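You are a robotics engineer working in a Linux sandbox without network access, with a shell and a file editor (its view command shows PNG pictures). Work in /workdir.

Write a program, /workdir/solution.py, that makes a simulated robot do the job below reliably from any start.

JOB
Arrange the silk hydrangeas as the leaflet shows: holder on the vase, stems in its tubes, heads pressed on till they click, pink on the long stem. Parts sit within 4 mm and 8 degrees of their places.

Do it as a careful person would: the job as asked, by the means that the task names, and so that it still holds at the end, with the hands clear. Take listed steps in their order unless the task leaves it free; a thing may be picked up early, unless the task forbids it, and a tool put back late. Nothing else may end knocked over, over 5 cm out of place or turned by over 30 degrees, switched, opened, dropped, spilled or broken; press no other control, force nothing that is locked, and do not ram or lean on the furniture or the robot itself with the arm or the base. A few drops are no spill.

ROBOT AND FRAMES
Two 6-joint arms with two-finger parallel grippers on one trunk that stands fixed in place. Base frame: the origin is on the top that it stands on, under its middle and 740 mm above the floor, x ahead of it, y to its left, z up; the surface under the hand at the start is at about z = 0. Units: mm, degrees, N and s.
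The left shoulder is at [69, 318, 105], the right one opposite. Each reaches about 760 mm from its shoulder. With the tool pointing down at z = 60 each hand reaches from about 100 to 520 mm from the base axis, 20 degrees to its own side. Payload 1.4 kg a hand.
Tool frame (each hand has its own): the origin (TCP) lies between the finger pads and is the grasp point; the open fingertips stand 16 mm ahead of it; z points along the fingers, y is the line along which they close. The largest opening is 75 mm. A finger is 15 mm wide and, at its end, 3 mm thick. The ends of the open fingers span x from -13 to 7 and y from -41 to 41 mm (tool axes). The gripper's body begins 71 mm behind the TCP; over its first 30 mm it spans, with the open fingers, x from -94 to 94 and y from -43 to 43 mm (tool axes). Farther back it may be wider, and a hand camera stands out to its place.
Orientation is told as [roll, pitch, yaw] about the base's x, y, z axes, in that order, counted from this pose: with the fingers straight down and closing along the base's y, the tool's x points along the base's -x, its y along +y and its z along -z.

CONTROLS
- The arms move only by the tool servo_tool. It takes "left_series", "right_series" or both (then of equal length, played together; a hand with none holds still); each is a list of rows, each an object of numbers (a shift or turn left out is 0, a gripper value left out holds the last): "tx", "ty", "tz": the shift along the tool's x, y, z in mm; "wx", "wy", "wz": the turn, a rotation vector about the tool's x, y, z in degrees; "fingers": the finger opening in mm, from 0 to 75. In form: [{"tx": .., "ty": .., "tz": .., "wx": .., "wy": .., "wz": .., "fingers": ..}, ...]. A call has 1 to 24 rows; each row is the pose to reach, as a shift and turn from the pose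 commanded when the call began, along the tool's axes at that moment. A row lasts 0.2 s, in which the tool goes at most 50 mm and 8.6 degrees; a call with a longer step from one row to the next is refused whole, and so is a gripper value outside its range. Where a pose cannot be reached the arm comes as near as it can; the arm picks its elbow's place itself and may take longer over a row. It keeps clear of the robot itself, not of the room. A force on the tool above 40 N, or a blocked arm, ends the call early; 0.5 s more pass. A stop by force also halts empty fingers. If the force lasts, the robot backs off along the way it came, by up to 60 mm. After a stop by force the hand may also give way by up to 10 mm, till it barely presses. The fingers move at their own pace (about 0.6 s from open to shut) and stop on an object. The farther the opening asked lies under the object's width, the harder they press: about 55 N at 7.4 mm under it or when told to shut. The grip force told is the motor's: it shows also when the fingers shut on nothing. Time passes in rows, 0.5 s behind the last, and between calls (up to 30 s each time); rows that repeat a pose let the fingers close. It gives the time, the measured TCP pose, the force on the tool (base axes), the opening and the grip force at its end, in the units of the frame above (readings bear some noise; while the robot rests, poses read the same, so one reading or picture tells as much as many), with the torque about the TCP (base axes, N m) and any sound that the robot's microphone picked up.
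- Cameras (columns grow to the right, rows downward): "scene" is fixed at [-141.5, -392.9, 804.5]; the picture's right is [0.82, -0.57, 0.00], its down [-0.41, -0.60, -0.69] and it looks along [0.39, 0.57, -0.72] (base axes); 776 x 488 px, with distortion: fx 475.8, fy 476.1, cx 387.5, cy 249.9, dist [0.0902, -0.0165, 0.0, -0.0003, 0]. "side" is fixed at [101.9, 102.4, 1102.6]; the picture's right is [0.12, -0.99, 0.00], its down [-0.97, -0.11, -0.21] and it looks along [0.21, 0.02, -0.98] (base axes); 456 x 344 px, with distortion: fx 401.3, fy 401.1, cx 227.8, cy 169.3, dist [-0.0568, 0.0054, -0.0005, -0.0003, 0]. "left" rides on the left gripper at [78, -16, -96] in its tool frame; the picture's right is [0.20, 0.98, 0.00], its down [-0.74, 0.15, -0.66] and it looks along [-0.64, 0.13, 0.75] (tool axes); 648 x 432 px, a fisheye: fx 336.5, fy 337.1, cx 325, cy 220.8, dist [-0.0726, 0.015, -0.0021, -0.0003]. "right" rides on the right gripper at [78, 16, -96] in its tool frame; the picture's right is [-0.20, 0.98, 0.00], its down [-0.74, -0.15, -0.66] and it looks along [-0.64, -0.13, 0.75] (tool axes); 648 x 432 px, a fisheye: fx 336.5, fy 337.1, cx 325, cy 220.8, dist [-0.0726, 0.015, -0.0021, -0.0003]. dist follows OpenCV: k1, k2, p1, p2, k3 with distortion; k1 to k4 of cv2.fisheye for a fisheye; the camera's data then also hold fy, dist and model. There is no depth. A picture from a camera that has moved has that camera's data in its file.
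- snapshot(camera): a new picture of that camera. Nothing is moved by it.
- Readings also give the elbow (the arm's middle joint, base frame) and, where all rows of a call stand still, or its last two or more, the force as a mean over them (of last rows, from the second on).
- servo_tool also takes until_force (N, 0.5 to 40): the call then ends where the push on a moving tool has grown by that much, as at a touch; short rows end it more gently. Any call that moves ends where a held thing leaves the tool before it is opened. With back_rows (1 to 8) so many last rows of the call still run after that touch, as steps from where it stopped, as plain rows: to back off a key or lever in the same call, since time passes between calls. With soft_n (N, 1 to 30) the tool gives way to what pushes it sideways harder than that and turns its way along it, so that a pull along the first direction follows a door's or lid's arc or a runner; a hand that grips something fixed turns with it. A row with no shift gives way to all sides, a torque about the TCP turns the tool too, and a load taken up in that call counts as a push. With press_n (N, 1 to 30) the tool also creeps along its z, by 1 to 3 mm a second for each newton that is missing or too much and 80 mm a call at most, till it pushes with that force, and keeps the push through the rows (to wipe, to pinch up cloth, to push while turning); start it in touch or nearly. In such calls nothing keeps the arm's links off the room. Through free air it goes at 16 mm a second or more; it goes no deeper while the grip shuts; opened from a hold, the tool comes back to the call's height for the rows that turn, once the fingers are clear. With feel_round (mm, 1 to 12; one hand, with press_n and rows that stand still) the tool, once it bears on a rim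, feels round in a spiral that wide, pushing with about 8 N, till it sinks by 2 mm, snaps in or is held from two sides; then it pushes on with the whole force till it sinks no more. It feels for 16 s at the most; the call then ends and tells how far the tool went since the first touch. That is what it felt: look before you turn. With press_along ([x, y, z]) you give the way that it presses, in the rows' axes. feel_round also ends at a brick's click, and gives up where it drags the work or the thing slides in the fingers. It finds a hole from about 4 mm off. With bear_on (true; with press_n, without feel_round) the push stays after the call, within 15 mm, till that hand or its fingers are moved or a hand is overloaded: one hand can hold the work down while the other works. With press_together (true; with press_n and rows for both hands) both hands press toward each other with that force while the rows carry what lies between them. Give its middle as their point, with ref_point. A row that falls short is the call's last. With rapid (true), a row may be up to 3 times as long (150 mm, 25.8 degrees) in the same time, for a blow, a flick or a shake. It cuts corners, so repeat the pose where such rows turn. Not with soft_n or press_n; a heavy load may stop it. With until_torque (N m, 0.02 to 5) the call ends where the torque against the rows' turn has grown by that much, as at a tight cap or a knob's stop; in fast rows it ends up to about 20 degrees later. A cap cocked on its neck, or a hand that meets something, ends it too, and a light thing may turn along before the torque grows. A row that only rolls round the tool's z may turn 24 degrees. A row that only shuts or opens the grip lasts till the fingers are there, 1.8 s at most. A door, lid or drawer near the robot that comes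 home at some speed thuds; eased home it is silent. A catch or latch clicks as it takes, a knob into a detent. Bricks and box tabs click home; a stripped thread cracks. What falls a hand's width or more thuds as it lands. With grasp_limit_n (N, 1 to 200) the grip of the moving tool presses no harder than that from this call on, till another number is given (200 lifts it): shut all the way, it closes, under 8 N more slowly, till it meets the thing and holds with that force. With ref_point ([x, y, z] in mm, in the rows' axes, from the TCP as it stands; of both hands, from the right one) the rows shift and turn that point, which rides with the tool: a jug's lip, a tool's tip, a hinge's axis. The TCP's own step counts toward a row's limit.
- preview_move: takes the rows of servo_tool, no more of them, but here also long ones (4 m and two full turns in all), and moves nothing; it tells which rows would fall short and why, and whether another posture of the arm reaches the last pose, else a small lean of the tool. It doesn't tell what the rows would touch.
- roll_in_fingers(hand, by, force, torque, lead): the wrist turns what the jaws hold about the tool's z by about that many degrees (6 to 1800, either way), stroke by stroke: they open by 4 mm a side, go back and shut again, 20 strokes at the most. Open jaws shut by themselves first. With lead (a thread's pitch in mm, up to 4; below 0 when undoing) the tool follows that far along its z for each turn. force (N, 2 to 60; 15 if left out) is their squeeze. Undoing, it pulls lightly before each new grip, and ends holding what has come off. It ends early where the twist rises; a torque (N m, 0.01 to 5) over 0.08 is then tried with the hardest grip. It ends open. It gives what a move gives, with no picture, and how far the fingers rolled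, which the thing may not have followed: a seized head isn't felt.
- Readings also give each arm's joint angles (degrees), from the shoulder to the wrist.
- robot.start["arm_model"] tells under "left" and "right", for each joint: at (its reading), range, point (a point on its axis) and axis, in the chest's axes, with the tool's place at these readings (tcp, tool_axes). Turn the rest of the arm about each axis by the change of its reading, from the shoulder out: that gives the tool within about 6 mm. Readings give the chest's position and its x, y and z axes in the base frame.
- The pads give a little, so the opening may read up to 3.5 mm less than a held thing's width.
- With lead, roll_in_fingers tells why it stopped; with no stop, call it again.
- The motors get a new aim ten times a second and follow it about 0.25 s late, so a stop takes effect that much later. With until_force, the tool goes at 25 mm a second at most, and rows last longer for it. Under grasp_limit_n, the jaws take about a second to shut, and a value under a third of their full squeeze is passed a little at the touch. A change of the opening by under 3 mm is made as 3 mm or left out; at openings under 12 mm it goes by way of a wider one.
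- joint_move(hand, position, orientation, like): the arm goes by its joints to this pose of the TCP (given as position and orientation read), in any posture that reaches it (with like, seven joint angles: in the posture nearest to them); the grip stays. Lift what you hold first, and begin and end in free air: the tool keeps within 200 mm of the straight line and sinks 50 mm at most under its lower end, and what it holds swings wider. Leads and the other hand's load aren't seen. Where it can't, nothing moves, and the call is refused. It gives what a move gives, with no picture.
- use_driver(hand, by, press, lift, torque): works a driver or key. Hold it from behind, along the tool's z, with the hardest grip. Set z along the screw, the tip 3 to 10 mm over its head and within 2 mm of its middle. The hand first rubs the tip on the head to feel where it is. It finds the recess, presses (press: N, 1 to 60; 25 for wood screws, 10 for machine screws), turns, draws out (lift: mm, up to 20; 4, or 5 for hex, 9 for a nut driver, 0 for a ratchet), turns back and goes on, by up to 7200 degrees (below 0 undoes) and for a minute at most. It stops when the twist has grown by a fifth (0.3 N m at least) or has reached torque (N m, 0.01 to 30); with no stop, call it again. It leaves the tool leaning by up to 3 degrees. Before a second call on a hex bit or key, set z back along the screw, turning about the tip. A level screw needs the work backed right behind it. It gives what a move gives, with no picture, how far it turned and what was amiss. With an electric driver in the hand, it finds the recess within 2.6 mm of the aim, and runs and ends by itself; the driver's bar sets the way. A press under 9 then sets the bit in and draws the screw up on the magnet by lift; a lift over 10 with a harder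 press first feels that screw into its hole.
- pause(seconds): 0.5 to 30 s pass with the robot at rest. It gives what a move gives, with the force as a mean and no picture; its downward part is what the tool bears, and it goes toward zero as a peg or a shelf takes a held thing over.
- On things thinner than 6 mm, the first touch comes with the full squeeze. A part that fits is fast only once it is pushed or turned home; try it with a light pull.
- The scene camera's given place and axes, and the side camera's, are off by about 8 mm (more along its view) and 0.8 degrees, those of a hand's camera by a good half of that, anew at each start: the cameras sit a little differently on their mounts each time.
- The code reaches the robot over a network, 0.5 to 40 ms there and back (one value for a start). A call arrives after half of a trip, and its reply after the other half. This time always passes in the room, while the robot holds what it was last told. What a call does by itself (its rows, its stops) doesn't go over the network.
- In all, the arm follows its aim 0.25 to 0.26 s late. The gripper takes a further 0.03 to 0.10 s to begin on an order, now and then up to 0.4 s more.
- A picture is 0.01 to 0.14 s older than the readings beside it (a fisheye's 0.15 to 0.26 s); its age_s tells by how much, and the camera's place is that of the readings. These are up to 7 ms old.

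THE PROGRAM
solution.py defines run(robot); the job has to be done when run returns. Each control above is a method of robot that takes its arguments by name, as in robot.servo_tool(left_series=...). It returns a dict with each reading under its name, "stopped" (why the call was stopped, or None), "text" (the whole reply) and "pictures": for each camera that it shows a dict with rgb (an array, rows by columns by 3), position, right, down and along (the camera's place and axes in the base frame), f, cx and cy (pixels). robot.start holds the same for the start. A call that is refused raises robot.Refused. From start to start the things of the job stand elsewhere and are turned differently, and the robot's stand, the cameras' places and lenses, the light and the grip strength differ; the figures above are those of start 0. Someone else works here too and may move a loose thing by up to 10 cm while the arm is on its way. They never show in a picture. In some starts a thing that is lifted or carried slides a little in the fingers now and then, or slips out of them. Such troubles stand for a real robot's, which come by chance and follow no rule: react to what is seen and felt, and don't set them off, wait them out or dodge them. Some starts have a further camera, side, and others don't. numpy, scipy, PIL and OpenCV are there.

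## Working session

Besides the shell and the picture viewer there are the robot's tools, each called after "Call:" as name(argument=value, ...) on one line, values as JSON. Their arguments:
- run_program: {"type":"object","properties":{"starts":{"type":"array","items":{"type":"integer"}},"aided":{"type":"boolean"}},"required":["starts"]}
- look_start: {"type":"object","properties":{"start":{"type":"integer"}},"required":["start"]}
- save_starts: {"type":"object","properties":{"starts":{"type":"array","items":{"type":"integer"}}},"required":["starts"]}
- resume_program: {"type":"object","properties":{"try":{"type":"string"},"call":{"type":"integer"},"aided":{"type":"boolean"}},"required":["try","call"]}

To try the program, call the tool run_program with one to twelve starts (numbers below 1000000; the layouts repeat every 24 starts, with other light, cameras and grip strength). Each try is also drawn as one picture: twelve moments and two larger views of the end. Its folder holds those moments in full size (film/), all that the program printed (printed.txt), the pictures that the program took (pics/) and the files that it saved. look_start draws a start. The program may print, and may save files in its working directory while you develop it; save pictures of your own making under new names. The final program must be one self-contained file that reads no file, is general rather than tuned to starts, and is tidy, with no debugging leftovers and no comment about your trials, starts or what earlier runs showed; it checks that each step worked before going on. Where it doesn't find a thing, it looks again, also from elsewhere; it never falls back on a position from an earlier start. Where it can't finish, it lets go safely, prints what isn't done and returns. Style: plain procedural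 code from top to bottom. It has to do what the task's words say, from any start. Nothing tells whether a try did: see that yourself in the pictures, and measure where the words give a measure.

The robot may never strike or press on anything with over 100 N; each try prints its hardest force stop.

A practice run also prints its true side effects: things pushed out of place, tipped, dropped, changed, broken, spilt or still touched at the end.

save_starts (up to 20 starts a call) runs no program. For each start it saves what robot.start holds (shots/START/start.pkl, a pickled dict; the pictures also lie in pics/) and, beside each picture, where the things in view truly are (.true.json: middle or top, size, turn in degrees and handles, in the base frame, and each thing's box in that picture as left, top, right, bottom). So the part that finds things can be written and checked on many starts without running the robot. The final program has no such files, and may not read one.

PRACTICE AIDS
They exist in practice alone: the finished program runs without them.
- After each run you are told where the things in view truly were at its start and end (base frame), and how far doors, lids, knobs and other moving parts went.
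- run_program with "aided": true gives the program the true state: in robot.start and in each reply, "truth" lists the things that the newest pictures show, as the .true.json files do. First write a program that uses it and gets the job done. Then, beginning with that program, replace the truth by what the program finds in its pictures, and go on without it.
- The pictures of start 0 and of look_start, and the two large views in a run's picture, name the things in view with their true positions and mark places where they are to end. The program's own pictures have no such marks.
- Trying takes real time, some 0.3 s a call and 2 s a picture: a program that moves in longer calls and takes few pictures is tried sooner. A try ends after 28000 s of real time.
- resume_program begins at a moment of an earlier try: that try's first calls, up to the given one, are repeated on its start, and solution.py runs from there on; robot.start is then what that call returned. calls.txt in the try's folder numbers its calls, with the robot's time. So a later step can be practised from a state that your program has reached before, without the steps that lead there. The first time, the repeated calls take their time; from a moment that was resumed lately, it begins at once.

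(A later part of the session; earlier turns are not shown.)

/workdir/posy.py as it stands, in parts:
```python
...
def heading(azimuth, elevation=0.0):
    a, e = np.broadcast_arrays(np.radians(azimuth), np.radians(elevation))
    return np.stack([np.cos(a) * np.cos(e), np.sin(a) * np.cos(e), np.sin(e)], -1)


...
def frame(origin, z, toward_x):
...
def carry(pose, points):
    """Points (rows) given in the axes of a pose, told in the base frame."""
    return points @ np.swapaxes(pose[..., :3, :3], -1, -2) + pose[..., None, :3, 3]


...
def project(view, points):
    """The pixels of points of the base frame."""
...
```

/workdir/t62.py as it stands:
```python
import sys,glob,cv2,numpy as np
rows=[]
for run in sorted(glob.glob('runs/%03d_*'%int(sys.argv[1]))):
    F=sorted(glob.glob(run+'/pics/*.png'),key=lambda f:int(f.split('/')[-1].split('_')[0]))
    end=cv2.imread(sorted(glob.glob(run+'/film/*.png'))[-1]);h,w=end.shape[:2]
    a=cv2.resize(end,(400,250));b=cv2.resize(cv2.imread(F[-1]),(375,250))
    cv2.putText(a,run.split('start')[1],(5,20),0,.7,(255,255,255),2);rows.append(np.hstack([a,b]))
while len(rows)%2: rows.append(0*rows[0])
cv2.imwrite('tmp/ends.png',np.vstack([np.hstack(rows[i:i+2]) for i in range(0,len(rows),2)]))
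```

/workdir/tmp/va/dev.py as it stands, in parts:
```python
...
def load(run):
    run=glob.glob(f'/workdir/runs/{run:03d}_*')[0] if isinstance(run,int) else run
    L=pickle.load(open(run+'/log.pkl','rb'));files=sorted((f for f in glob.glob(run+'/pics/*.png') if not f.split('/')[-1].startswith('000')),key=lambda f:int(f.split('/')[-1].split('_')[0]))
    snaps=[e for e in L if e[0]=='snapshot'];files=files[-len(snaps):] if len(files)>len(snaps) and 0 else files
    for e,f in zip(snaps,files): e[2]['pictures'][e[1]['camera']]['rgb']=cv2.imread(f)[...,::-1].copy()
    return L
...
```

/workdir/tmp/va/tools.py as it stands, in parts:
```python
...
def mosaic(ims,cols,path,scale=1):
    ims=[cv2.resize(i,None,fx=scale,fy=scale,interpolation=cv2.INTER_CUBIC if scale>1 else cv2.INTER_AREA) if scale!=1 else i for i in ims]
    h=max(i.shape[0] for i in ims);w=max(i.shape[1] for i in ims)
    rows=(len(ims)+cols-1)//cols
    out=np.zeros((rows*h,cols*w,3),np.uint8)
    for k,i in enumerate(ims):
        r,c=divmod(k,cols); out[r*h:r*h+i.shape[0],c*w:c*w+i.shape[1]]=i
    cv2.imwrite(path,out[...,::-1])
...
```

Call:
run_program(starts=[960,1201,1442,1683,1926,2167,2408,2650])

```text
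start 960: the program ran to its end; ended at 1655 s after 1076 calls; force stops 0; side effects: none; picture: runs/031_start960/film.png
truly, at the start (base frame, mm): posy vase middle [410.0, 173.0, 40.0], turned -176.0 degrees; stem holder middle [199.0, -215.0, 31.0], turned -128.0 degrees; long flower stem middle [356.0, 425.0, 38.0], turned -86.0 degrees; short flower stem middle [238.0, 459.0, 25.0], turned -97.0 degrees; short flower stem middle [234.0, 376.0, 20.0], turned -145.0 degrees; hydrangea head middle [281.0, -180.0, 56.0], turned -74.0 degrees; hydrangea head middle [361.0, -27.0, 56.0], turned -74.0 degrees; hydrangea head middle [396.0, -147.0, 56.0], turned -74.0 degrees; parts board middle [335.0, 507.0, 17.0], turned -74.0 degrees; parts board middle [320.0, -101.0, 15.0], turned -74.0 degrees
truly, at the end (base frame, mm): posy vase middle [410.0, 173.0, 40.0], turned -176.0 degrees; stem holder middle [410.0, 174.0, 97.0], turned -90.0 degrees; long flower stem middle [465.0, 174.0, 151.0], turned 4.0 degrees; short flower stem middle [386.0, 132.0, 133.0], turned -116.0 degrees; short flower stem middle [388.0, 217.0, 133.0], turned 115.0 degrees; hydrangea head middle [478.0, 175.0, 244.0], turned -41.0 degrees; hydrangea head middle [383.0, 222.0, 210.0], turned -46.0 degrees; hydrangea head middle [383.0, 125.0, 210.0], turned 3.0 degrees; parts board middle [335.0, 507.0, 17.0], turned -74.0 degrees
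truly, parts that move: hall door lever turns from 0 (shut) to 40 (open) degrees: -0 at the start, -0 to -0 on the way, -0 at the end
The posy is finished.

start 1201: the program ran to its end; ended at 2226 s after 1430 calls; force stops 0; side effects: none; picture: runs/031_start1201/film.png
truly, at the start (base frame, mm): posy vase middle [403.0, -61.0, 40.0], turned 131.0 degrees; stem holder middle [253.0, -298.0, 35.0], turned -168.0 degrees; long flower stem middle [552.0, 337.0, 31.0], turned 45.0 degrees; short flower stem middle [280.0, 257.0, 27.0], turned -171.0 degrees; short flower stem middle [169.0, 211.0, 19.0], turned 110.0 degrees; hydrangea head middle [282.0, -396.0, 56.0], turned -100.0 degrees; hydrangea head middle [423.0, -294.0, 56.0], turned -100.0 degrees; hydrangea head middle [401.0, -417.0, 56.0], turned -100.0 degrees; parts board middle [345.0, 265.0, 17.0], turned -90.0 degrees; parts board middle [353.0, -343.0, 15.0], turned -100.0 degrees; leaflet middle [626.0, -28.0, 133.0], turned -92.0 degrees
truly, at the end (base frame, mm): posy vase middle [403.0, -61.0, 40.0], turned 131.0 degrees; stem holder middle [403.0, -61.0, 97.0], turned -91.0 degrees; long flower stem middle [458.0, -65.0, 151.0], turned -5.0 degrees; short flower stem middle [379.0, -103.0, 133.0], turned -116.0 degrees; short flower stem middle [381.0, -19.0, 134.0], turned 117.0 degrees; hydrangea head middle [472.0, -64.0, 244.0], turned -73.0 degrees; hydrangea head middle [375.0, -14.0, 210.0], turned -72.0 degrees; hydrangea head middle [376.0, -109.0, 210.0], turned -24.0 degrees; parts board middle [353.0, -343.0, 15.0], turned -100.0 degrees; parts board middle [345.0, 265.0, 17.0], turned -90.0 degrees
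Trying again: the pink head did not click.
Trying again: the pink head has missed the pin.
The posy is finished.

start 1442: the program ran to its end; ended at 1765 s after 1163 calls; force stops 0; side effects: none; picture: runs/031_start1442/film.png
truly, at the start (base frame, mm): posy vase middle [331.0, 190.0, 40.0], turned -24.0 degrees; stem holder middle [254.0, -95.0, 35.0], turned -123.0 degrees; long flower stem middle [404.0, 512.0, 38.0], turned 132.0 degrees; short flower stem middle [272.0, 557.0, 21.0], turned -97.0 degrees; short flower stem middle [205.0, 359.0, 20.0], turned 151.0 degrees; hydrangea head middle [304.0, -191.0, 56.0], turned -83.0 degrees; hydrangea head middle [407.0, -52.0, 56.0], turned -83.0 degrees; hydrangea head middle [423.0, -176.0, 56.0], turned -83.0 degrees; parts board middle [354.0, 416.0, 17.0], turned -89.0 degrees; parts board middle [355.0, -119.0, 15.0], turned -83.0 degrees; leaflet middle [623.0, 199.0, 133.0], turned -88.0 degrees
truly, at the end (base frame, mm): posy vase middle [331.0, 190.0, 40.0], turned -24.0 degrees; stem holder middle [332.0, 190.0, 97.0], turned -90.0 degrees; long flower stem middle [386.0, 190.0, 151.0], turned 1.0 degrees; short flower stem middle [307.0, 149.0, 134.0], turned -119.0 degrees; short flower stem middle [309.0, 233.0, 133.0], turned 118.0 degrees; hydrangea head middle [400.0, 191.0, 244.0], turned -40.0 degrees; hydrangea head middle [304.0, 238.0, 210.0], turned -94.0 degrees; hydrangea head middle [303.0, 143.0, 210.0], turned -18.0 degrees; parts board middle [354.0, 416.0, 17.0], turned -89.0 degrees
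truly, parts that move: hall door lever turns from 0 (shut) to 40 (open) degrees: -0 at the start, -0 to -0 on the way, -0 at the end
The posy is finished.

start 1683: the program ran to its end; ended at 2187 s after 1383 calls; force stops 0; side effects: none; picture: runs/031_start1683/film.png
truly, at the start (base frame, mm): posy vase middle [303.0, 194.0, 40.0], turned 111.0 degrees; stem holder middle [205.0, -175.0, 31.0], turned -127.0 degrees; long flower stem middle [278.0, 510.0, 38.0], turned -152.0 degrees; short flower stem middle [177.0, 307.0, 19.0], turned -110.0 degrees; short flower stem middle [213.0, 552.0, 20.0], turned 79.0 degrees; hydrangea head middle [296.0, -242.0, 56.0], turned -86.0 degrees; hydrangea head middle [406.0, -109.0, 56.0], turned -86.0 degrees; hydrangea head middle [416.0, -233.0, 56.0], turned -86.0 degrees; parts board middle [351.0, -173.0, 15.0], turned -86.0 degrees; parts board middle [319.0, 425.0, 17.0], turned -86.0 degrees; leaflet middle [582.0, 192.0, 133.0], turned -88.0 degrees
truly, at the end (base frame, mm): posy vase middle [303.0, 194.0, 40.0], turned 111.0 degrees; stem holder middle [303.0, 194.0, 97.0], turned -90.0 degrees; long flower stem middle [358.0, 195.0, 151.0], turned 4.0 degrees; short flower stem middle [279.0, 236.0, 133.0], turned 123.0 degrees; short flower stem middle [277.0, 153.0, 133.0], turned -122.0 degrees; hydrangea head middle [371.0, 196.0, 244.0], turned -42.0 degrees; hydrangea head middle [275.0, 146.0, 210.0], turned -25.0 degrees; hydrangea head middle [274.0, 241.0, 210.0], turned -27.0 degrees; parts board middle [319.0, 425.0, 17.0], turned -86.0 degrees; parts board middle [351.0, -173.0, 15.0], turned -86.0 degrees
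truly, parts that move: hall door lever turns from 0 (shut) to 40 (open) degrees: -0 at the start, -0 to -0 on the way, -0 at the end
Trying again: the left arm was stopped: out of reach.
The posy is finished.

start 1926: the program ran to its end; ended at 1623 s after 1058 calls; force stops 0; side effects: none; picture: runs/031_start1926/film.png
truly, at the start (base frame, mm): posy vase middle [313.0, 177.0, 40.0], turned 149.0 degrees; stem holder middle [179.0, -148.0, 35.0], turned -171.0 degrees; long flower stem middle [429.0, 259.0, 31.0], turned -78.0 degrees; short flower stem middle [239.0, 403.0, 27.0], turned -99.0 degrees; short flower stem middle [287.0, 325.0, 27.0], turned 17.0 degrees; hydrangea head middle [229.0, -280.0, 56.0], turned -93.0 degrees; hydrangea head middle [355.0, -162.0, 56.0], turned -93.0 degrees; hydrangea head middle [349.0, -286.0, 56.0], turned -93.0 degrees; parts board middle [292.0, -218.0, 15.0], turned -93.0 degrees; parts board middle [306.0, 420.0, 17.0], turned -89.0 degrees; leaflet middle [575.0, 131.0, 133.0], turned -88.0 degrees
truly, at the end (base frame, mm): posy vase middle [313.0, 177.0, 40.0], turned 149.0 degrees; stem holder middle [313.0, 178.0, 97.0], turned -89.0 degrees; long flower stem middle [368.0, 180.0, 151.0], turned 5.0 degrees; short flower stem middle [291.0, 220.0, 133.0], turned 117.0 degrees; short flower stem middle [289.0, 136.0, 134.0], turned -117.0 degrees; hydrangea head middle [381.0, 181.0, 244.0], turned -26.0 degrees; hydrangea head middle [285.0, 226.0, 210.0], turned -84.0 degrees; hydrangea head middle [286.0, 130.0, 210.0], turned -78.0 degrees; parts board middle [306.0, 420.0, 17.0], turned -89.0 degrees; parts board middle [292.0, -218.0, 15.0], turned -93.0 degrees
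truly, parts that move: hall door lever turns from 0 (shut) to 40 (open) degrees: -0 at the start, -0 to -0 on the way, -0 at the end
The posy is finished.

start 2167: the program ran to its end; ended at 1955 s after 1262 calls; force stops 0; side effects: none; picture: runs/031_start2167/film.png
truly, at the start (base frame, mm): posy vase middle [352.0, 211.0, 40.0], turned 88.0 degrees; stem holder middle [301.0, -94.0, 33.0], turned -125.0 degrees; long flower stem middle [241.0, 636.0, 14.0], turned -31.0 degrees; short flower stem middle [217.0, 509.0, 21.0], turned 19.0 degrees; short flower stem middle [286.0, 420.0, 31.0], turned 147.0 degrees; hydrangea head middle [346.0, -261.0, 56.0], turned -101.0 degrees; hydrangea head middle [488.0, -162.0, 56.0], turned -101.0 degrees; hydrangea head middle [463.0, -285.0, 56.0], turned -101.0 degrees; parts board middle [417.0, -209.0, 15.0], turned -101.0 degrees; parts board middle [353.0, 457.0, 17.0], turned -92.0 degrees; leaflet middle [606.0, 194.0, 133.0], turned -92.0 degrees
truly, at the end (base frame, mm): posy vase middle [352.0, 211.0, 40.0], turned 88.0 degrees; stem holder middle [352.0, 210.0, 97.0], turned -93.0 degrees; long flower stem middle [407.0, 208.0, 151.0], turned 0.0 degrees; short flower stem middle [330.0, 253.0, 133.0], turned 121.0 degrees; short flower stem middle [325.0, 170.0, 133.0], turned -122.0 degrees; hydrangea head middle [421.0, 208.0, 244.0], turned -73.0 degrees; hydrangea head middle [322.0, 163.0, 210.0], turned -19.0 degrees; hydrangea head middle [326.0, 259.0, 210.0], turned -60.0 degrees; parts board middle [353.0, 457.0, 17.0], turned -92.0 degrees; parts board middle [417.0, -208.0, 15.0], turned -101.0 degrees
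truly, parts that move: hall door lever turns from 0 (shut) to 40 (open) degrees: -0 at the start, -0 to -0 on the way, -0 at the end
The posy is finished.

start 2408: the program ran to its end; ended at 2347 s after 1533 calls; force stops 0; side effects: none; picture: runs/031_start2408/film.png
truly, at the start (base frame, mm): posy vase middle [395.0, 185.0, 40.0], turned -173.0 degrees; stem holder middle [272.0, -217.0, 31.0], turned 117.0 degrees; long flower stem middle [345.0, 302.0, 31.0], turned -58.0 degrees; short flower stem middle [206.0, 621.0, 24.0], turned 174.0 degrees; short flower stem middle [188.0, 517.0, 25.0], turned 173.0 degrees; hydrangea head middle [363.0, -246.0, 56.0], turned -85.0 degrees; hydrangea head middle [472.0, -112.0, 56.0], turned -85.0 degrees; hydrangea head middle [483.0, -237.0, 56.0], turned -85.0 degrees; parts board middle [418.0, -177.0, 15.0], turned -85.0 degrees; leaflet middle [591.0, 190.0, 133.0], turned -87.0 degrees; parts board middle [319.0, 496.0, 17.0], turned -101.0 degrees; parts board middle [335.0, 465.0, -280.0], turned -90.0 degrees
truly, at the end (base frame, mm): posy vase middle [395.0, 185.0, 40.0], turned -173.0 degrees; stem holder middle [394.0, 185.0, 97.0], turned 149.0 degrees; long flower stem middle [449.0, 185.0, 151.0], turned 3.0 degrees; short flower stem middle [371.0, 228.0, 134.0], turned 121.0 degrees; short flower stem middle [370.0, 144.0, 133.0], turned -118.0 degrees; hydrangea head middle [463.0, 186.0, 244.0], turned -37.0 degrees; hydrangea head middle [367.0, 137.0, 210.0], turned 8.0 degrees; hydrangea head middle [368.0, 234.0, 210.0], turned -80.0 degrees; parts board middle [322.0, 495.0, 17.0], turned -101.0 degrees; parts board middle [417.0, -176.0, 15.0], turned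 -85.0 degrees
truly, parts that move: hall door lever turns from 0 (shut) to 40 (open) degrees: -0 at the start, -0 to -0 on the way, -0 at the end
Trying again: the pink head does not go in.
Trying again: the white head is not where it should be.
Trying again: the white head has missed the pin.
The posy is finished.

start 2650: the program ran to its end; ended at 1667 s after 1096 calls; force stops 0; side effects: none; picture: runs/031_start2650/film.png
truly, at the start (base frame, mm): posy vase middle [383.0, 196.0, 40.0], turned -70.0 degrees; stem holder middle [246.0, -65.0, 35.0], turned -45.0 degrees; long flower stem middle [575.0, 481.0, 31.0], turned -40.0 degrees; short flower stem middle [262.0, 475.0, 27.0], turned -67.0 degrees; short flower stem middle [257.0, 318.0, 19.0], turned -5.0 degrees; hydrangea head middle [306.0, -235.0, 56.0], turned -89.0 degrees; hydrangea head middle [423.0, -108.0, 56.0], turned -89.0 degrees; hydrangea head middle [426.0, -233.0, 56.0], turned -89.0 degrees; parts board middle [365.0, -169.0, 15.0], turned -89.0 degrees; parts board middle [319.0, 499.0, 17.0], turned -88.0 degrees; leaflet middle [629.0, 178.0, 133.0], turned -92.0 degrees; parts board middle [335.0, 465.0, -280.0], turned -90.0 degrees
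truly, at the end (base frame, mm): posy vase middle [383.0, 196.0, 40.0], turned -70.0 degrees; stem holder middle [383.0, 196.0, 97.0], turned 34.0 degrees; long flower stem middle [438.0, 200.0, 151.0], turned 8.0 degrees; short flower stem middle [363.0, 153.0, 133.0], turned -112.0 degrees; short flower stem middle [358.0, 237.0, 133.0], turned 122.0 degrees; hydrangea head middle [452.0, 202.0, 244.0], turned -12.0 degrees; hydrangea head middle [353.0, 243.0, 210.0], turned -60.0 degrees; hydrangea head middle [360.0, 146.0, 210.0], turned -92.0 degrees; parts board middle [319.0, 499.0, 17.0], turned -88.0 degrees; parts board middle [364.0, -169.0, 15.0], turned -89.0 degrees
truly, parts that move: hall door lever turns from 0 (shut) to 40 (open) degrees: -0 at the start, -0 to -0 on the way, -0 at the end
Trying again: the pink head lies badly in the fingers.
The posy is finished.
```

```bash
cd /workdir && python t62.py 31
```

```text
(no output)
```

View /workdir/tmp/ends.png

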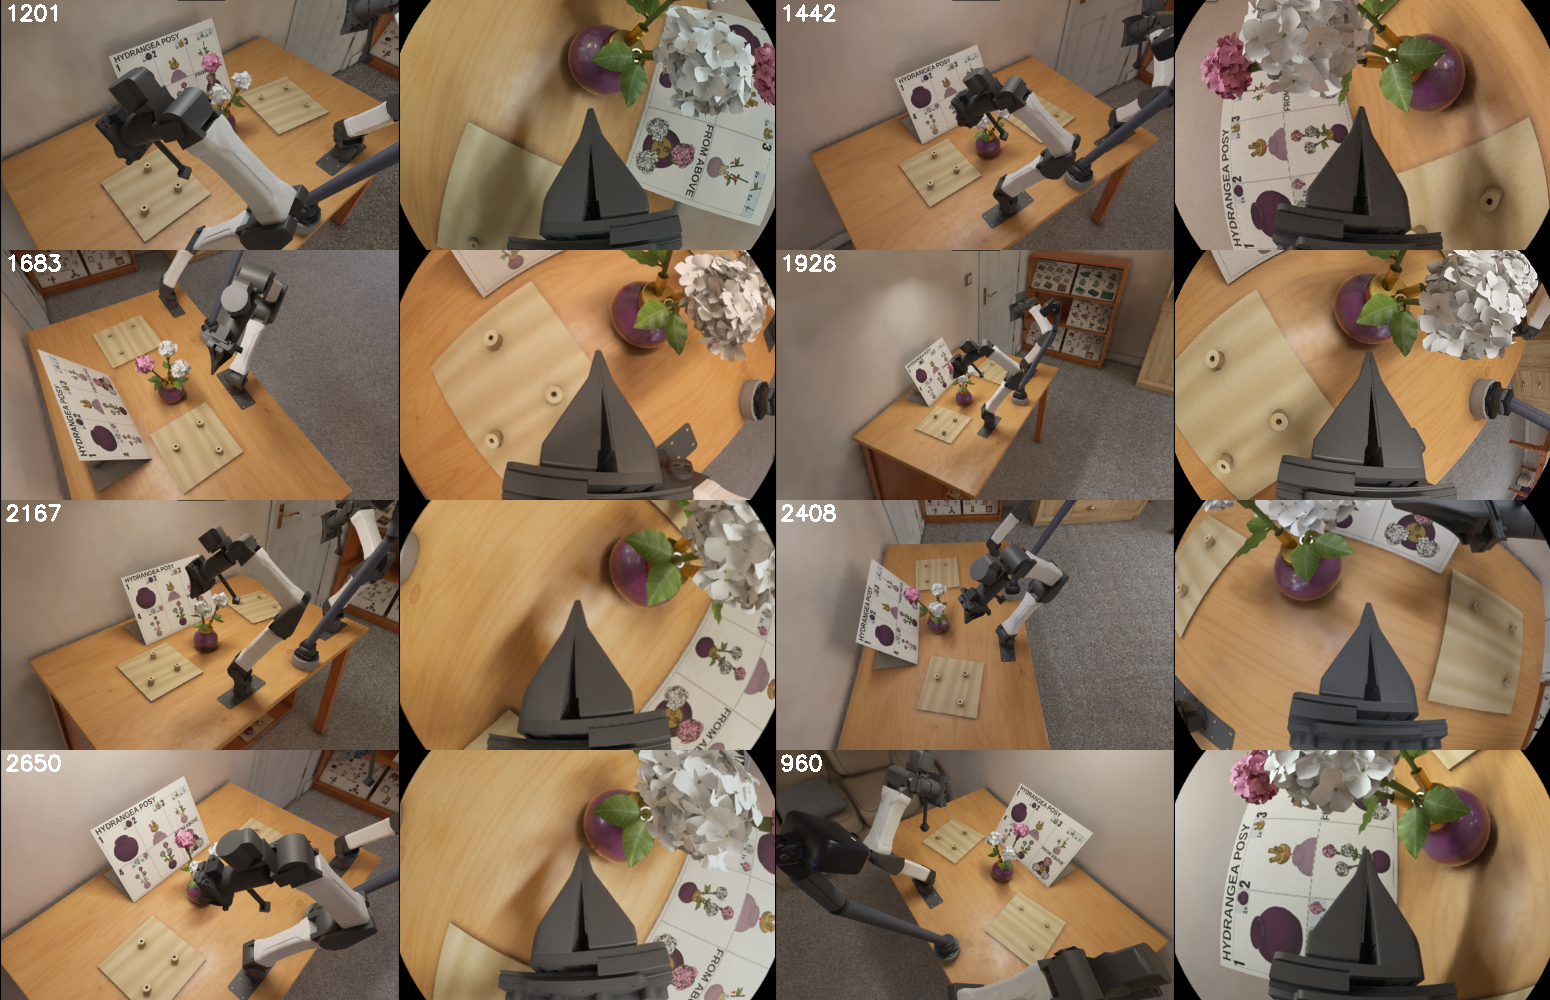

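Call:
run_program(starts=[3015,4816,7217,9618,12019,14420,16821,19223])

```text
start 3015: the program ran to its end; ended at 1643 s after 1068 calls; force stops 0; side effects: none; picture: runs/032_start3015/film.png
truly, at the start (base frame, mm): posy vase middle [376.0, -86.0, 40.0], turned 98.0 degrees; stem holder middle [194.0, -314.0, 27.0], turned -137.0 degrees; long flower stem middle [447.0, 97.0, 14.0], turned 93.0 degrees; short flower stem middle [327.0, 371.0, 24.0], turned -57.0 degrees; short flower stem middle [292.0, 161.0, 24.0], turned 125.0 degrees; hydrangea head middle [299.0, -435.0, 56.0], turned -87.0 degrees; hydrangea head middle [412.0, -303.0, 56.0], turned -87.0 degrees; hydrangea head middle [419.0, -428.0, 56.0], turned -87.0 degrees; parts board middle [327.0, 279.0, 17.0], turned -86.0 degrees; parts board middle [355.0, -367.0, 15.0], turned -87.0 degrees; leaflet middle [619.0, -27.0, 133.0], turned -92.0 degrees
truly, at the end (base frame, mm): posy vase middle [376.0, -86.0, 40.0], turned 98.0 degrees; stem holder middle [376.0, -86.0, 97.0], turned -90.0 degrees; long flower stem middle [430.0, -89.0, 151.0], turned -4.0 degrees; short flower stem middle [352.0, -44.0, 133.0], turned 121.0 degrees; short flower stem middle [352.0, -128.0, 133.0], turned -116.0 degrees; hydrangea head middle [444.0, -87.0, 244.0], turned -61.0 degrees; hydrangea head middle [349.0, -134.0, 210.0], turned -48.0 degrees; hydrangea head middle [348.0, -38.0, 210.0], turned -98.0 degrees; parts board middle [327.0, 279.0, 17.0], turned -86.0 degrees; parts board middle [355.0, -367.0, 15.0], turned -87.0 degrees
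The posy is finished.

start 4816: the program ran to its end; ended at 1802 s after 1165 calls; force stops 0; side effects: none; picture: runs/032_start4816/film.png
truly, at the start (base frame, mm): posy vase middle [331.0, 212.0, 40.0], turned 146.0 degrees; stem holder middle [268.0, -35.0, 35.0], turned -168.0 degrees; long flower stem middle [506.0, 325.0, 31.0], turned -22.0 degrees; short flower stem middle [213.0, 458.0, 21.0], turned -26.0 degrees; short flower stem middle [317.0, 330.0, 19.0], turned -41.0 degrees; hydrangea head middle [284.0, -217.0, 56.0], turned -81.0 degrees; hydrangea head middle [382.0, -74.0, 56.0], turned -81.0 degrees; hydrangea head middle [402.0, -197.0, 56.0], turned -81.0 degrees; parts board middle [332.0, -143.0, 15.0], turned -81.0 degrees; parts board middle [356.0, 485.0, 17.0], turned -94.0 degrees; leaflet middle [619.0, 211.0, 133.0], turned -92.0 degrees
truly, at the end (base frame, mm): posy vase middle [331.0, 212.0, 40.0], turned 146.0 degrees; stem holder middle [330.0, 213.0, 97.0], turned -88.0 degrees; long flower stem middle [385.0, 212.0, 151.0], turned -2.0 degrees; short flower stem middle [306.0, 172.0, 133.0], turned -122.0 degrees; short flower stem middle [306.0, 254.0, 133.0], turned 121.0 degrees; hydrangea head middle [399.0, 214.0, 244.0], turned -22.0 degrees; hydrangea head middle [301.0, 260.0, 210.0], turned 22.0 degrees; hydrangea head middle [304.0, 164.0, 210.0], turned -81.0 degrees; parts board middle [356.0, 485.0, 17.0], turned -94.0 degrees; parts board middle [332.0, -143.0, 15.0], turned -81.0 degrees
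truly, parts that move: hall door lever turns from 0 (shut) to 40 (open) degrees: -0 at the start, -0 to -0 on the way, -0 at the end
The posy is finished.

start 7217: the program ran to its end; ended at 2013 s after 1316 calls; force stops 0; side effects: none; picture: runs/032_start7217/film.png
truly, at the start (base frame, mm): posy vase middle [367.0, 179.0, 40.0], turned 24.0 degrees; stem holder middle [230.0, -91.0, 35.0], turned -71.0 degrees; long flower stem middle [430.0, 485.0, 38.0], turned -73.0 degrees; short flower stem middle [151.0, 538.0, 19.0], turned -157.0 degrees; short flower stem middle [159.0, 331.0, 19.0], turned 159.0 degrees; hydrangea head middle [269.0, -171.0, 56.0], turned -83.0 degrees; hydrangea head middle [374.0, -33.0, 56.0], turned -83.0 degrees; hydrangea head middle [388.0, -157.0, 56.0], turned -83.0 degrees; parts board middle [356.0, 465.0, 17.0], turned -87.0 degrees; parts board middle [321.0, -99.0, 15.0], turned -83.0 degrees; leaflet middle [629.0, 175.0, 133.0], turned -90.0 degrees
truly, at the end (base frame, mm): posy vase middle [367.0, 179.0, 40.0], turned 24.0 degrees; stem holder middle [367.0, 179.0, 97.0], turned 32.0 degrees; long flower stem middle [421.0, 182.0, 151.0], turned 6.0 degrees; short flower stem middle [342.0, 138.0, 133.0], turned -121.0 degrees; short flower stem middle [343.0, 221.0, 133.0], turned 120.0 degrees; hydrangea head middle [435.0, 183.0, 244.0], turned -58.0 degrees; hydrangea head middle [338.0, 227.0, 210.0], turned -113.0 degrees; hydrangea head middle [340.0, 131.0, 210.0], turned -49.0 degrees; parts board middle [356.0, 465.0, 17.0], turned -87.0 degrees
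truly, parts that move: hall door lever turns from 0 (shut) to 40 (open) degrees: -0 at the start, -0 to -0 on the way, -0 at the end
The posy is finished.

start 9618: the program ran to its end; ended at 2057 s after 1327 calls; force stops 0; side effects: none; picture: runs/032_start9618/film.png
truly, at the start (base frame, mm): posy vase middle [327.0, -50.0, 40.0], turned -171.0 degrees; stem holder middle [149.0, -411.0, 32.0], turned -97.0 degrees; long flower stem middle [519.0, 162.0, 31.0], turned -43.0 degrees; short flower stem middle [282.0, 221.0, 29.0], turned -100.0 degrees; short flower stem middle [123.0, 150.0, 19.0], turned 109.0 degrees; hydrangea head middle [234.0, -406.0, 56.0], turned -85.0 degrees; hydrangea head middle [344.0, -272.0, 56.0], turned -85.0 degrees; hydrangea head middle [353.0, -397.0, 56.0], turned -85.0 degrees; parts board middle [295.0, 215.0, 17.0], turned -90.0 degrees; parts board middle [288.0, -337.0, 15.0], turned -85.0 degrees; leaflet middle [547.0, -76.0, 133.0], turned -93.0 degrees
truly, at the end (base frame, mm): posy vase middle [327.0, -50.0, 40.0], turned -172.0 degrees; stem holder middle [326.0, -50.0, 97.0], turned 150.0 degrees; long flower stem middle [381.0, -50.0, 151.0], turned 3.0 degrees; short flower stem middle [303.0, -92.0, 133.0], turned -116.0 degrees; short flower stem middle [305.0, -7.0, 133.0], turned 116.0 degrees; hydrangea head middle [395.0, -50.0, 244.0], turned -23.0 degrees; hydrangea head middle [300.0, -2.0, 210.0], turned -8.0 degrees; hydrangea head middle [300.0, -99.0, 210.0], turned -7.0 degrees; parts board middle [288.0, -337.0, 15.0], turned -85.0 degrees; leaflet middle [509.0, -230.0, 133.0], turned -80.0 degrees; parts board middle [295.0, 215.0, 17.0], turned -90.0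 degrees
Trying again: the holder is not where it should be.
The posy is finished.

start 12019: the program ran to its end; ended at 1950 s after 1272 calls; force stops 0; side effects: none; picture: runs/032_start12019/film.png
truly, at the start (base frame, mm): posy vase middle [340.0, -54.0, 40.0], turned -101.0 degrees; stem holder middle [298.0, -260.0, 35.0], turned 122.0 degrees; long flower stem middle [396.0, 415.0, 38.0], turned 116.0 degrees; short flower stem middle [243.0, 155.0, 21.0], turned 44.0 degrees; short flower stem middle [325.0, 238.0, 29.0], turned 135.0 degrees; hydrangea head middle [298.0, -426.0, 56.0], turned -83.0 degrees; hydrangea head middle [401.0, -288.0, 56.0], turned -83.0 degrees; hydrangea head middle [417.0, -412.0, 56.0], turned -83.0 degrees; parts board middle [320.0, 307.0, 17.0], turned -86.0 degrees; parts board middle [349.0, -354.0, 15.0], turned -83.0 degrees; leaflet middle [609.0, 4.0, 133.0], turned -90.0 degrees
truly, at the end (base frame, mm): posy vase middle [340.0, -54.0, 40.0], turned -101.0 degrees; stem holder middle [339.0, -54.0, 97.0], turned 149.0 degrees; long flower stem middle [394.0, -58.0, 151.0], turned -5.0 degrees; short flower stem middle [315.0, -96.0, 133.0], turned -117.0 degrees; short flower stem middle [318.0, -11.0, 133.0], turned 117.0 degrees; hydrangea head middle [408.0, -57.0, 244.0], turned 48.0 degrees; hydrangea head middle [312.0, -102.0, 210.0], turned -21.0 degrees; hydrangea head middle [313.0, -6.0, 210.0], turned -97.0 degrees; parts board middle [320.0, 307.0, 17.0], turned -86.0 degrees; parts board middle [349.0, -354.0, 15.0], turned -83.0 degrees
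Trying again: the short stem does not go in.
The posy is finished.

start 14420: the program ran to its end; ended at 1509 s after 1005 calls; force stops 0; side effects: none; picture: runs/032_start14420/film.png
truly, at the start (base frame, mm): posy vase middle [371.0, 172.0, 40.0], turned 30.0 degrees; stem holder middle [194.0, -136.0, 27.0], turned 174.0 degrees; long flower stem middle [399.0, 483.0, 38.0], turned 95.0 degrees; short flower stem middle [190.0, 557.0, 19.0], turned 103.0 degrees; short flower stem middle [290.0, 299.0, 20.0], turned -89.0 degrees; hydrangea head middle [287.0, -203.0, 56.0], turned -91.0 degrees; hydrangea head middle [408.0, -80.0, 56.0], turned -91.0 degrees; hydrangea head middle [407.0, -205.0, 56.0], turned -91.0 degrees; parts board middle [369.0, 461.0, 17.0], turned -88.0 degrees; parts board middle [348.0, -139.0, 15.0], turned -91.0 degrees; leaflet middle [629.0, 202.0, 133.0], turned -90.0 degrees
truly, at the end (base frame, mm): posy vase middle [371.0, 172.0, 40.0], turned 30.0 degrees; stem holder middle [370.0, 172.0, 97.0], turned -87.0 degrees; long flower stem middle [425.0, 172.0, 151.0], turned -1.0 degrees; short flower stem middle [346.0, 214.0, 134.0], turned 120.0 degrees; short flower stem middle [348.0, 130.0, 133.0], turned -115.0 degrees; hydrangea head middle [439.0, 175.0, 244.0], turned -69.0 degrees; hydrangea head middle [346.0, 123.0, 210.0], turned -105.0 degrees; hydrangea head middle [340.0, 218.0, 210.0], turned -29.0 degrees; parts board middle [369.0, 461.0, 17.0], turned -88.0 degrees; parts board middle [348.0, -139.0, 15.0], turned -91.0 degrees
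truly, parts that move: hall door lever turns from 0 (shut) to 40 (open) degrees: -0 at the start, -0 to -0 on the way, -0 at the end
The posy is finished.

start 16821: the program ran to its end; ended at 2047 s after 1354 calls; force stops 0; side effects: none; picture: runs/032_start16821/film.png
truly, at the start (base frame, mm): posy vase middle [365.0, -76.0, 40.0], turned -35.0 degrees; stem holder middle [190.0, -200.0, 27.0], turned 6.0 degrees; long flower stem middle [530.0, 112.0, 31.0], turned 11.0 degrees; short flower stem middle [172.0, 389.0, 19.0], turned 127.0 degrees; short flower stem middle [268.0, 240.0, 27.0], turned 95.0 degrees; hydrangea head middle [291.0, -354.0, 56.0], turned -91.0 degrees; hydrangea head middle [413.0, -232.0, 56.0], turned -91.0 degrees; hydrangea head middle [411.0, -357.0, 56.0], turned -91.0 degrees; parts board middle [358.0, 270.0, 17.0], turned -91.0 degrees; parts board middle [352.0, -290.0, 15.0], turned -91.0 degrees; leaflet middle [635.0, -51.0, 133.0], turned -91.0 degrees
truly, at the end (base frame, mm): posy vase middle [365.0, -76.0, 40.0], turned -35.0 degrees; stem holder middle [364.0, -76.0, 97.0], turned 32.0 degrees; long flower stem middle [419.0, -76.0, 151.0], turned 1.0 degrees; short flower stem middle [340.0, -34.0, 133.0], turned 120.0 degrees; short flower stem middle [339.0, -117.0, 133.0], turned -123.0 degrees; hydrangea head middle [432.0, -75.0, 245.0], turned -66.0 degrees; hydrangea head middle [337.0, -124.0, 210.0], turned -95.0 degrees; hydrangea head middle [335.0, -29.0, 210.0], turned -106.0 degrees; parts board middle [352.0, -290.0, 15.0], turned -91.0 degrees; parts board middle [358.0, 270.0, 17.0], turned -91.0 degrees
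Trying again: the short stem does not go in.
Trying again: the short stem lies badly in the fingers.
The posy is finished.

start 19223: the program ran to its end; ended at 1845 s after 1216 calls; force stops 0; side effects: none; picture: runs/032_start19223/film.png
truly, at the start (base frame, mm): posy vase middle [374.0, -122.0, 40.0], turned 103.0 degrees; stem holder middle [252.0, -335.0, 35.0], turned 82.0 degrees; long flower stem middle [469.0, 227.0, 38.0], turned -7.0 degrees; short flower stem middle [287.0, 207.0, 27.0], turned 128.0 degrees; short flower stem middle [181.0, 108.0, 19.0], turned -80.0 degrees; hydrangea head middle [271.0, -468.0, 56.0], turned -93.0 degrees; hydrangea head middle [397.0, -350.0, 56.0], turned -93.0 degrees; hydrangea head middle [391.0, -474.0, 56.0], turned -93.0 degrees; parts board middle [352.0, 190.0, 17.0], turned -90.0 degrees; parts board middle [334.0, -406.0, 15.0], turned -93.0 degrees; leaflet middle [595.0, -154.0, 133.0], turned -89.0 degrees
truly, at the end (base frame, mm): posy vase middle [374.0, -122.0, 40.0], turned 103.0 degrees; stem holder middle [374.0, -122.0, 97.0], turned 151.0 degrees; long flower stem middle [429.0, -123.0, 151.0], turned 0.0 degrees; short flower stem middle [351.0, -164.0, 133.0], turned -117.0 degrees; short flower stem middle [351.0, -80.0, 133.0], turned 119.0 degrees; hydrangea head middle [443.0, -121.0, 244.0], turned -65.0 degrees; hydrangea head middle [348.0, -170.0, 210.0], turned -75.0 degrees; hydrangea head middle [346.0, -74.0, 210.0], turned 28.0 degrees; parts board middle [334.0, -406.0, 15.0], turned -93.0 degrees; parts board middle [352.0, 190.0, 17.0], turned -90.0 degrees
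Trying again: the short stem lies badly in the fingers.
The posy is finished.
```

View /workdir/runs/032_start9618/film.png

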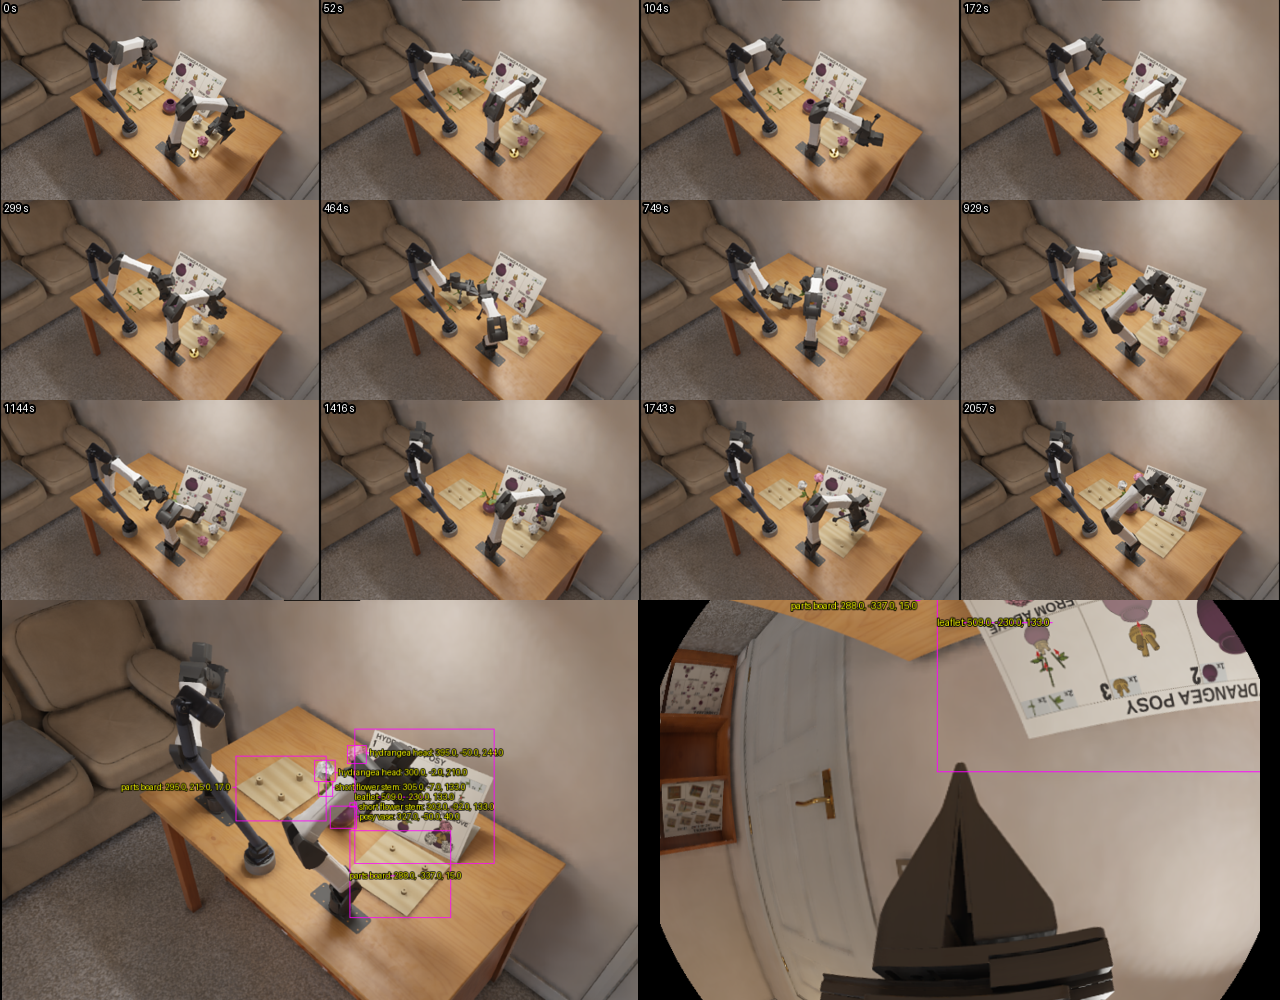

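```bash
cd /workdir && ls runs/032_start9618/film runs/032_start9618/pics | head -40; ls runs/032_start9618/pics | wc -l; cat runs/032_start9618/printed.txt
```

```text
runs/032_start9618/film:
00_0s.png
01_52s.png
02_104s.png
03_172s.png
04_299s.png
05_464s.png
06_749s.png
07_929s.png
08_1144s.png
09_1416s.png
10_1743s.png
11_2057s.png

runs/032_start9618/pics:
000_left.json
000_left.png
000_right.json
000_right.png
000_scene.json
000_scene.png
000_side.json
000_side.png
020_left.json
020_left.png
024_left.json
024_left.png
030_left.json
030_left.png
034_left.json
034_left.png
037_left.json
037_left.png
041_left.json
041_left.png
044_left.json
044_left.png
050_left.json
050_left.png
054_left.json
426
Trying again: the holder is not where it should be.
The posy is finished.
```

```bash
cd /workdir && cat runs/032_start9618/pics/020_left.json; echo; sed -n '1,3p;300,303p' runs/032_start9618/calls.txt; cat tools.py | head -40
```

```text
{"position": [519.5, 473.4, 259.2], "right": [-0.5096, -0.6664, -0.5442], "down": [-0.7317, 0.0031, 0.6816], "along": [-0.4525, 0.7456, -0.4892], "f": 336.5, "cx": 325.0, "cy": 220.8, "fy": 337.1, "dist": [-0.0726, 0.015, -0.0021, -0.0003], "model": "fisheye", "age_s": 0.23}
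1 0.1 s preview_move
2 1.8 s servo_tool
3 3.4 s servo_tool
300 471.3 s servo_tool
301 471.4 s preview_move
302 474.3 s servo_tool
303 474.3 s snapshot
import pickle,numpy as np,json,glob,cv2
def mosaic(ims,cols,path,scale=1):
    ims=[cv2.resize(i,None,fx=scale,fy=scale,interpolation=cv2.INTER_CUBIC if scale>1 else cv2.INTER_AREA) if scale!=1 else i for i in ims]
    h=max(i.shape[0] for i in ims);w=max(i.shape[1] for i in ims)
    rows=(len(ims)+cols-1)//cols
    out=np.zeros((rows*h,cols*w,3),np.uint8)
    for k,i in enumerate(ims):
        r,c=divmod(k,cols); out[r*h:r*h+i.shape[0],c*w:c*w+i.shape[1]]=i
    cv2.imwrite(path,out[...,::-1])
def start(s): return pickle.load(open(f'shots/{s}/start.pkl','rb'))
def truth(s):
    th={}
    for f in glob.glob(f'shots/{s}/pics/*.true.json'):
        for t in json.load(open(f))['things']: th[(t['name'],tuple(t['centre']))]=t
    return [th[k] for k in sorted(th)]
def rd(p): return cv2.imread(p)[...,::-1].copy()
```

```bash
cd /workdir && cat > t63.py <<'EOF'
"rectify each hand picture onto the leaflet's plane at the start"
import sys,glob,json,cv2,numpy as np,tools
from posy import *
run=sys.argv[1];c=np.array([float(x) for x in sys.argv[2].split(',')]);lo,hi=int(sys.argv[3]),int(sys.argv[4])
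T={int(l.split()[0]):float(l.split()[1]) for l in open(run+'/calls.txt') if l[0].isdigit()}
face=frame(np.r_[c[:2],133]-[15,0,0],heading(c[2]-90,31),heading(c[2]))
u,v=np.meshgrid(np.arange(-400,400,3.),np.arange(200,-220,-3.));pts=carry(face,np.stack([u,v,0*u],-1).reshape(-1,3));ims=[]
for f in sorted(glob.glob(run+'/pics/*.png'),key=lambda f:int(f.split('/')[-1].split('_')[0])):
    n=int(f.split('/')[-1].split('_')[0]);j=json.load(open(f[:-3]+'json'))
    if not lo<=n<=hi or j.get('model')!='fisheye': continue
    cam=np.eye(4);cam[:3]=np.c_[j['right'],j['down'],j['along'],j['position']]
    V=Record(camera=cam,lens=np.r_[j['dist'][3::-1],1],focal=np.array([j['f'],j['fy']]),centre=np.array([j['cx'],j['cy']]))
    px=project(V,pts).reshape(u.shape+(2,)).astype(np.float32);im=cv2.remap(tools.rd(f),px,None,cv2.INTER_LINEAR)
    inside=(abs(u)<210)&(abs(v)<150)
    if (im.max(2)>12)[inside].mean()<0.25: continue
    cv2.rectangle(im,(63,15),(203,118),(255,0,0),1);cv2.putText(im,'%d%s %.0fs'%(n,f.split('_')[-1][0],T.get(n,0)),(2,135),0,.45,(255,255,0),1);ims.append(im)
print(len(ims));tools.mosaic(ims[:42],6,'tmp/m.png')
EOF
python t63.py runs/032_start9618 547,-76,-93 100 560
```

```text
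59
```

View /workdir/tmp/m.png

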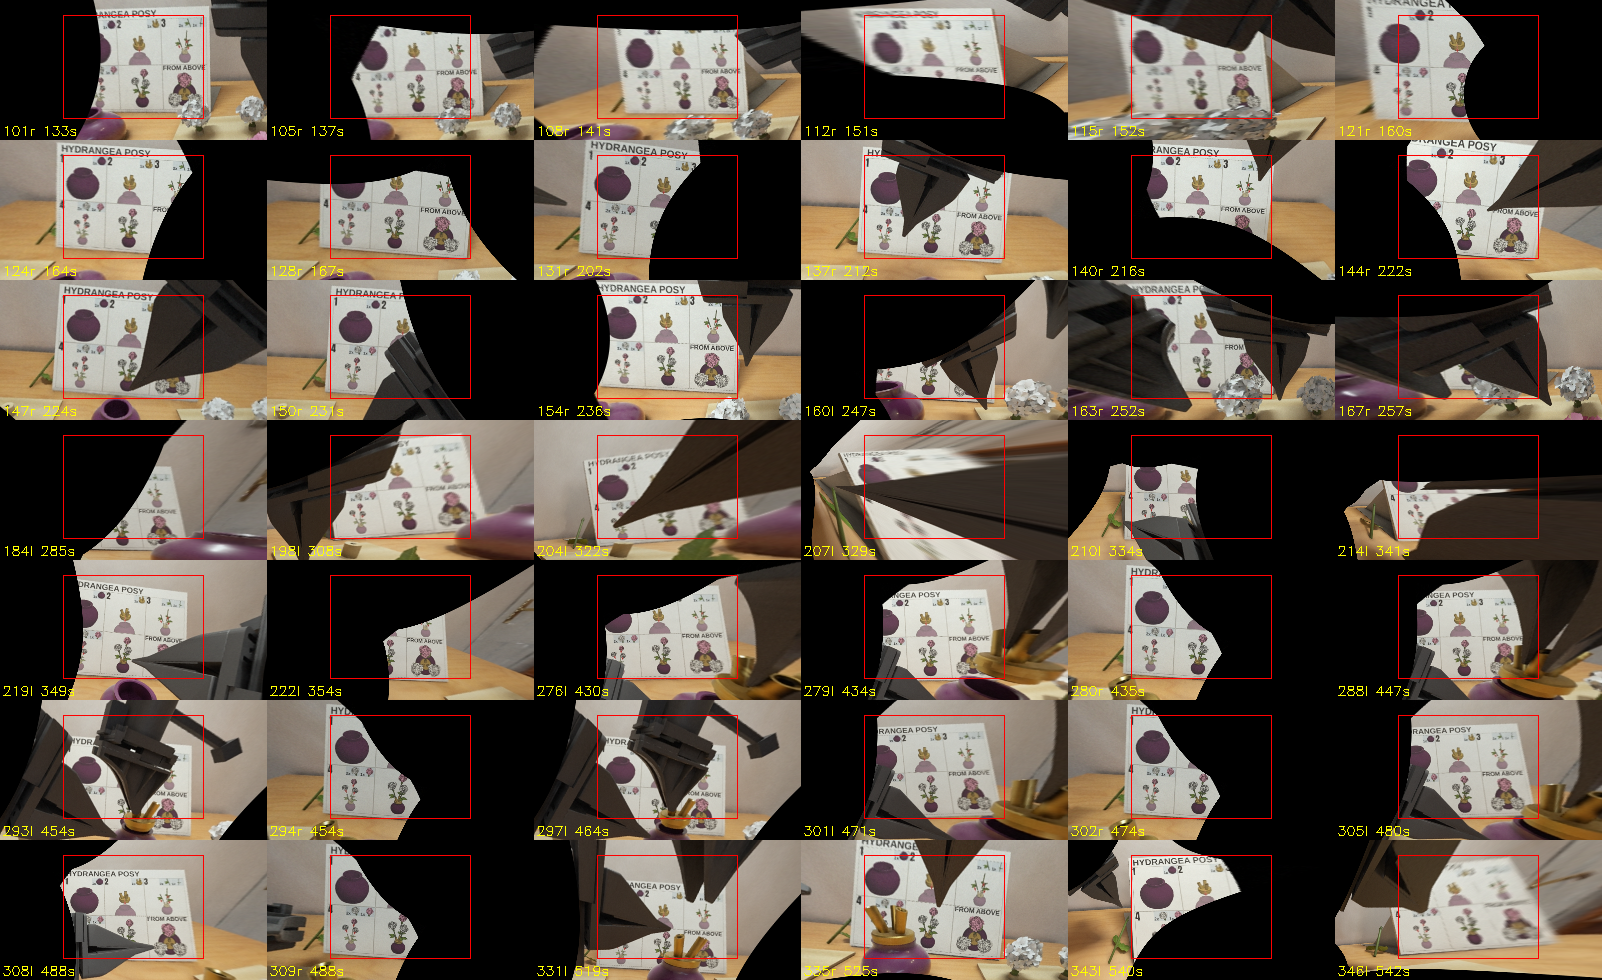

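```bash
cd /workdir && python t63.py runs/032_start9618 547,-76,-93 331 640; python - <<'EOF'
import glob,json,numpy as np
run='/workdir/runs/032_start9618'
for f in sorted(glob.glob(run+'/pics/*.json'),key=lambda f:int(f.split('/')[-1].split('_')[0])):
    n=int(f.split('/')[-1].split('_')[0])
    if 195<=n<=225 or 330<=n<=480: j=json.load(open(f));print(f.split('/')[-1],j['position'],np.round(j['along'],2))
EOF
```

```text
25
198_left.json [211.6, 379.7, 115.7] [ 0.71 -0.51 -0.49]
204_left.json [214.7, 416.5, 56.9] [ 0.55 -0.83  0.03]
207_left.json [549.1, 308.7, 183.0] [-0.08 -0.92 -0.38]
210_left.json [431.5, 181.6, 221.8] [ 0.24 -0.21 -0.95]
214_left.json [463.6, 311.6, 121.4] [-0.15 -0.81 -0.57]
219_left.json [259.2, 20.2, 200.9] [ 0.72 -0.43 -0.55]
222_left.json [368.3, 62.0, 193.9] [-0.27 -0.74 -0.62]
331_left.json [179.9, 51.1, 124.0] [ 0.96 -0.27 -0.11]
335_right.json [134.5, -117.9, 148.5] [0.99 0.05 0.09]
343_left.json [428.9, 190.6, 248.7] [ 0.77 -0.1  -0.63]
346_left.json [375.4, 331.5, 70.0] [ 0.54 -0.8   0.27]
353_left.json [398.0, 297.1, 111.9] [ 0.71 -0.66 -0.26]
374_left.json [418.0, 268.0, 125.2] [ 0.71 -0.66 -0.26]
381_right.json [289.7, -220.1, 166.1] [ 0.61  0.79 -0.08]
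386_right.json [365.6, -239.4, 200.0] [-0.28  0.96  0.09]
387_left.json [272.5, -35.5, 154.8] [0.95 0.03 0.32]
396_right.json [365.0, -239.4, 199.2] [-0.28  0.96  0.09]
399_right.json [339.2, -264.0, 140.6] [-0.07  0.96  0.28]
400_left.json [263.6, -38.9, 132.1] [0.95 0.05 0.31]
432_left.json [226.3, -47.2, 197.7] [ 0.88  0.29 -0.38]
435_left.json [253.6, 94.4, 151.9] [ 0.78 -0.56 -0.29]
441_right.json [421.6, -68.8, 318.1] [ 0.03 -0.24 -0.97]
446_left.json [123.4, 98.6, 219.7] [ 0.39  0.28 -0.88]
449_left.json [-4.1, 170.7, 140.2] [ 0.99 -0.1  -0.12]
458_right.json [72.8, 27.2, 155.8] [ 0.16  0.92 -0.35]
479_right.json [86.5, 51.8, 146.8] [ 0.17  0.91 -0.37]
```

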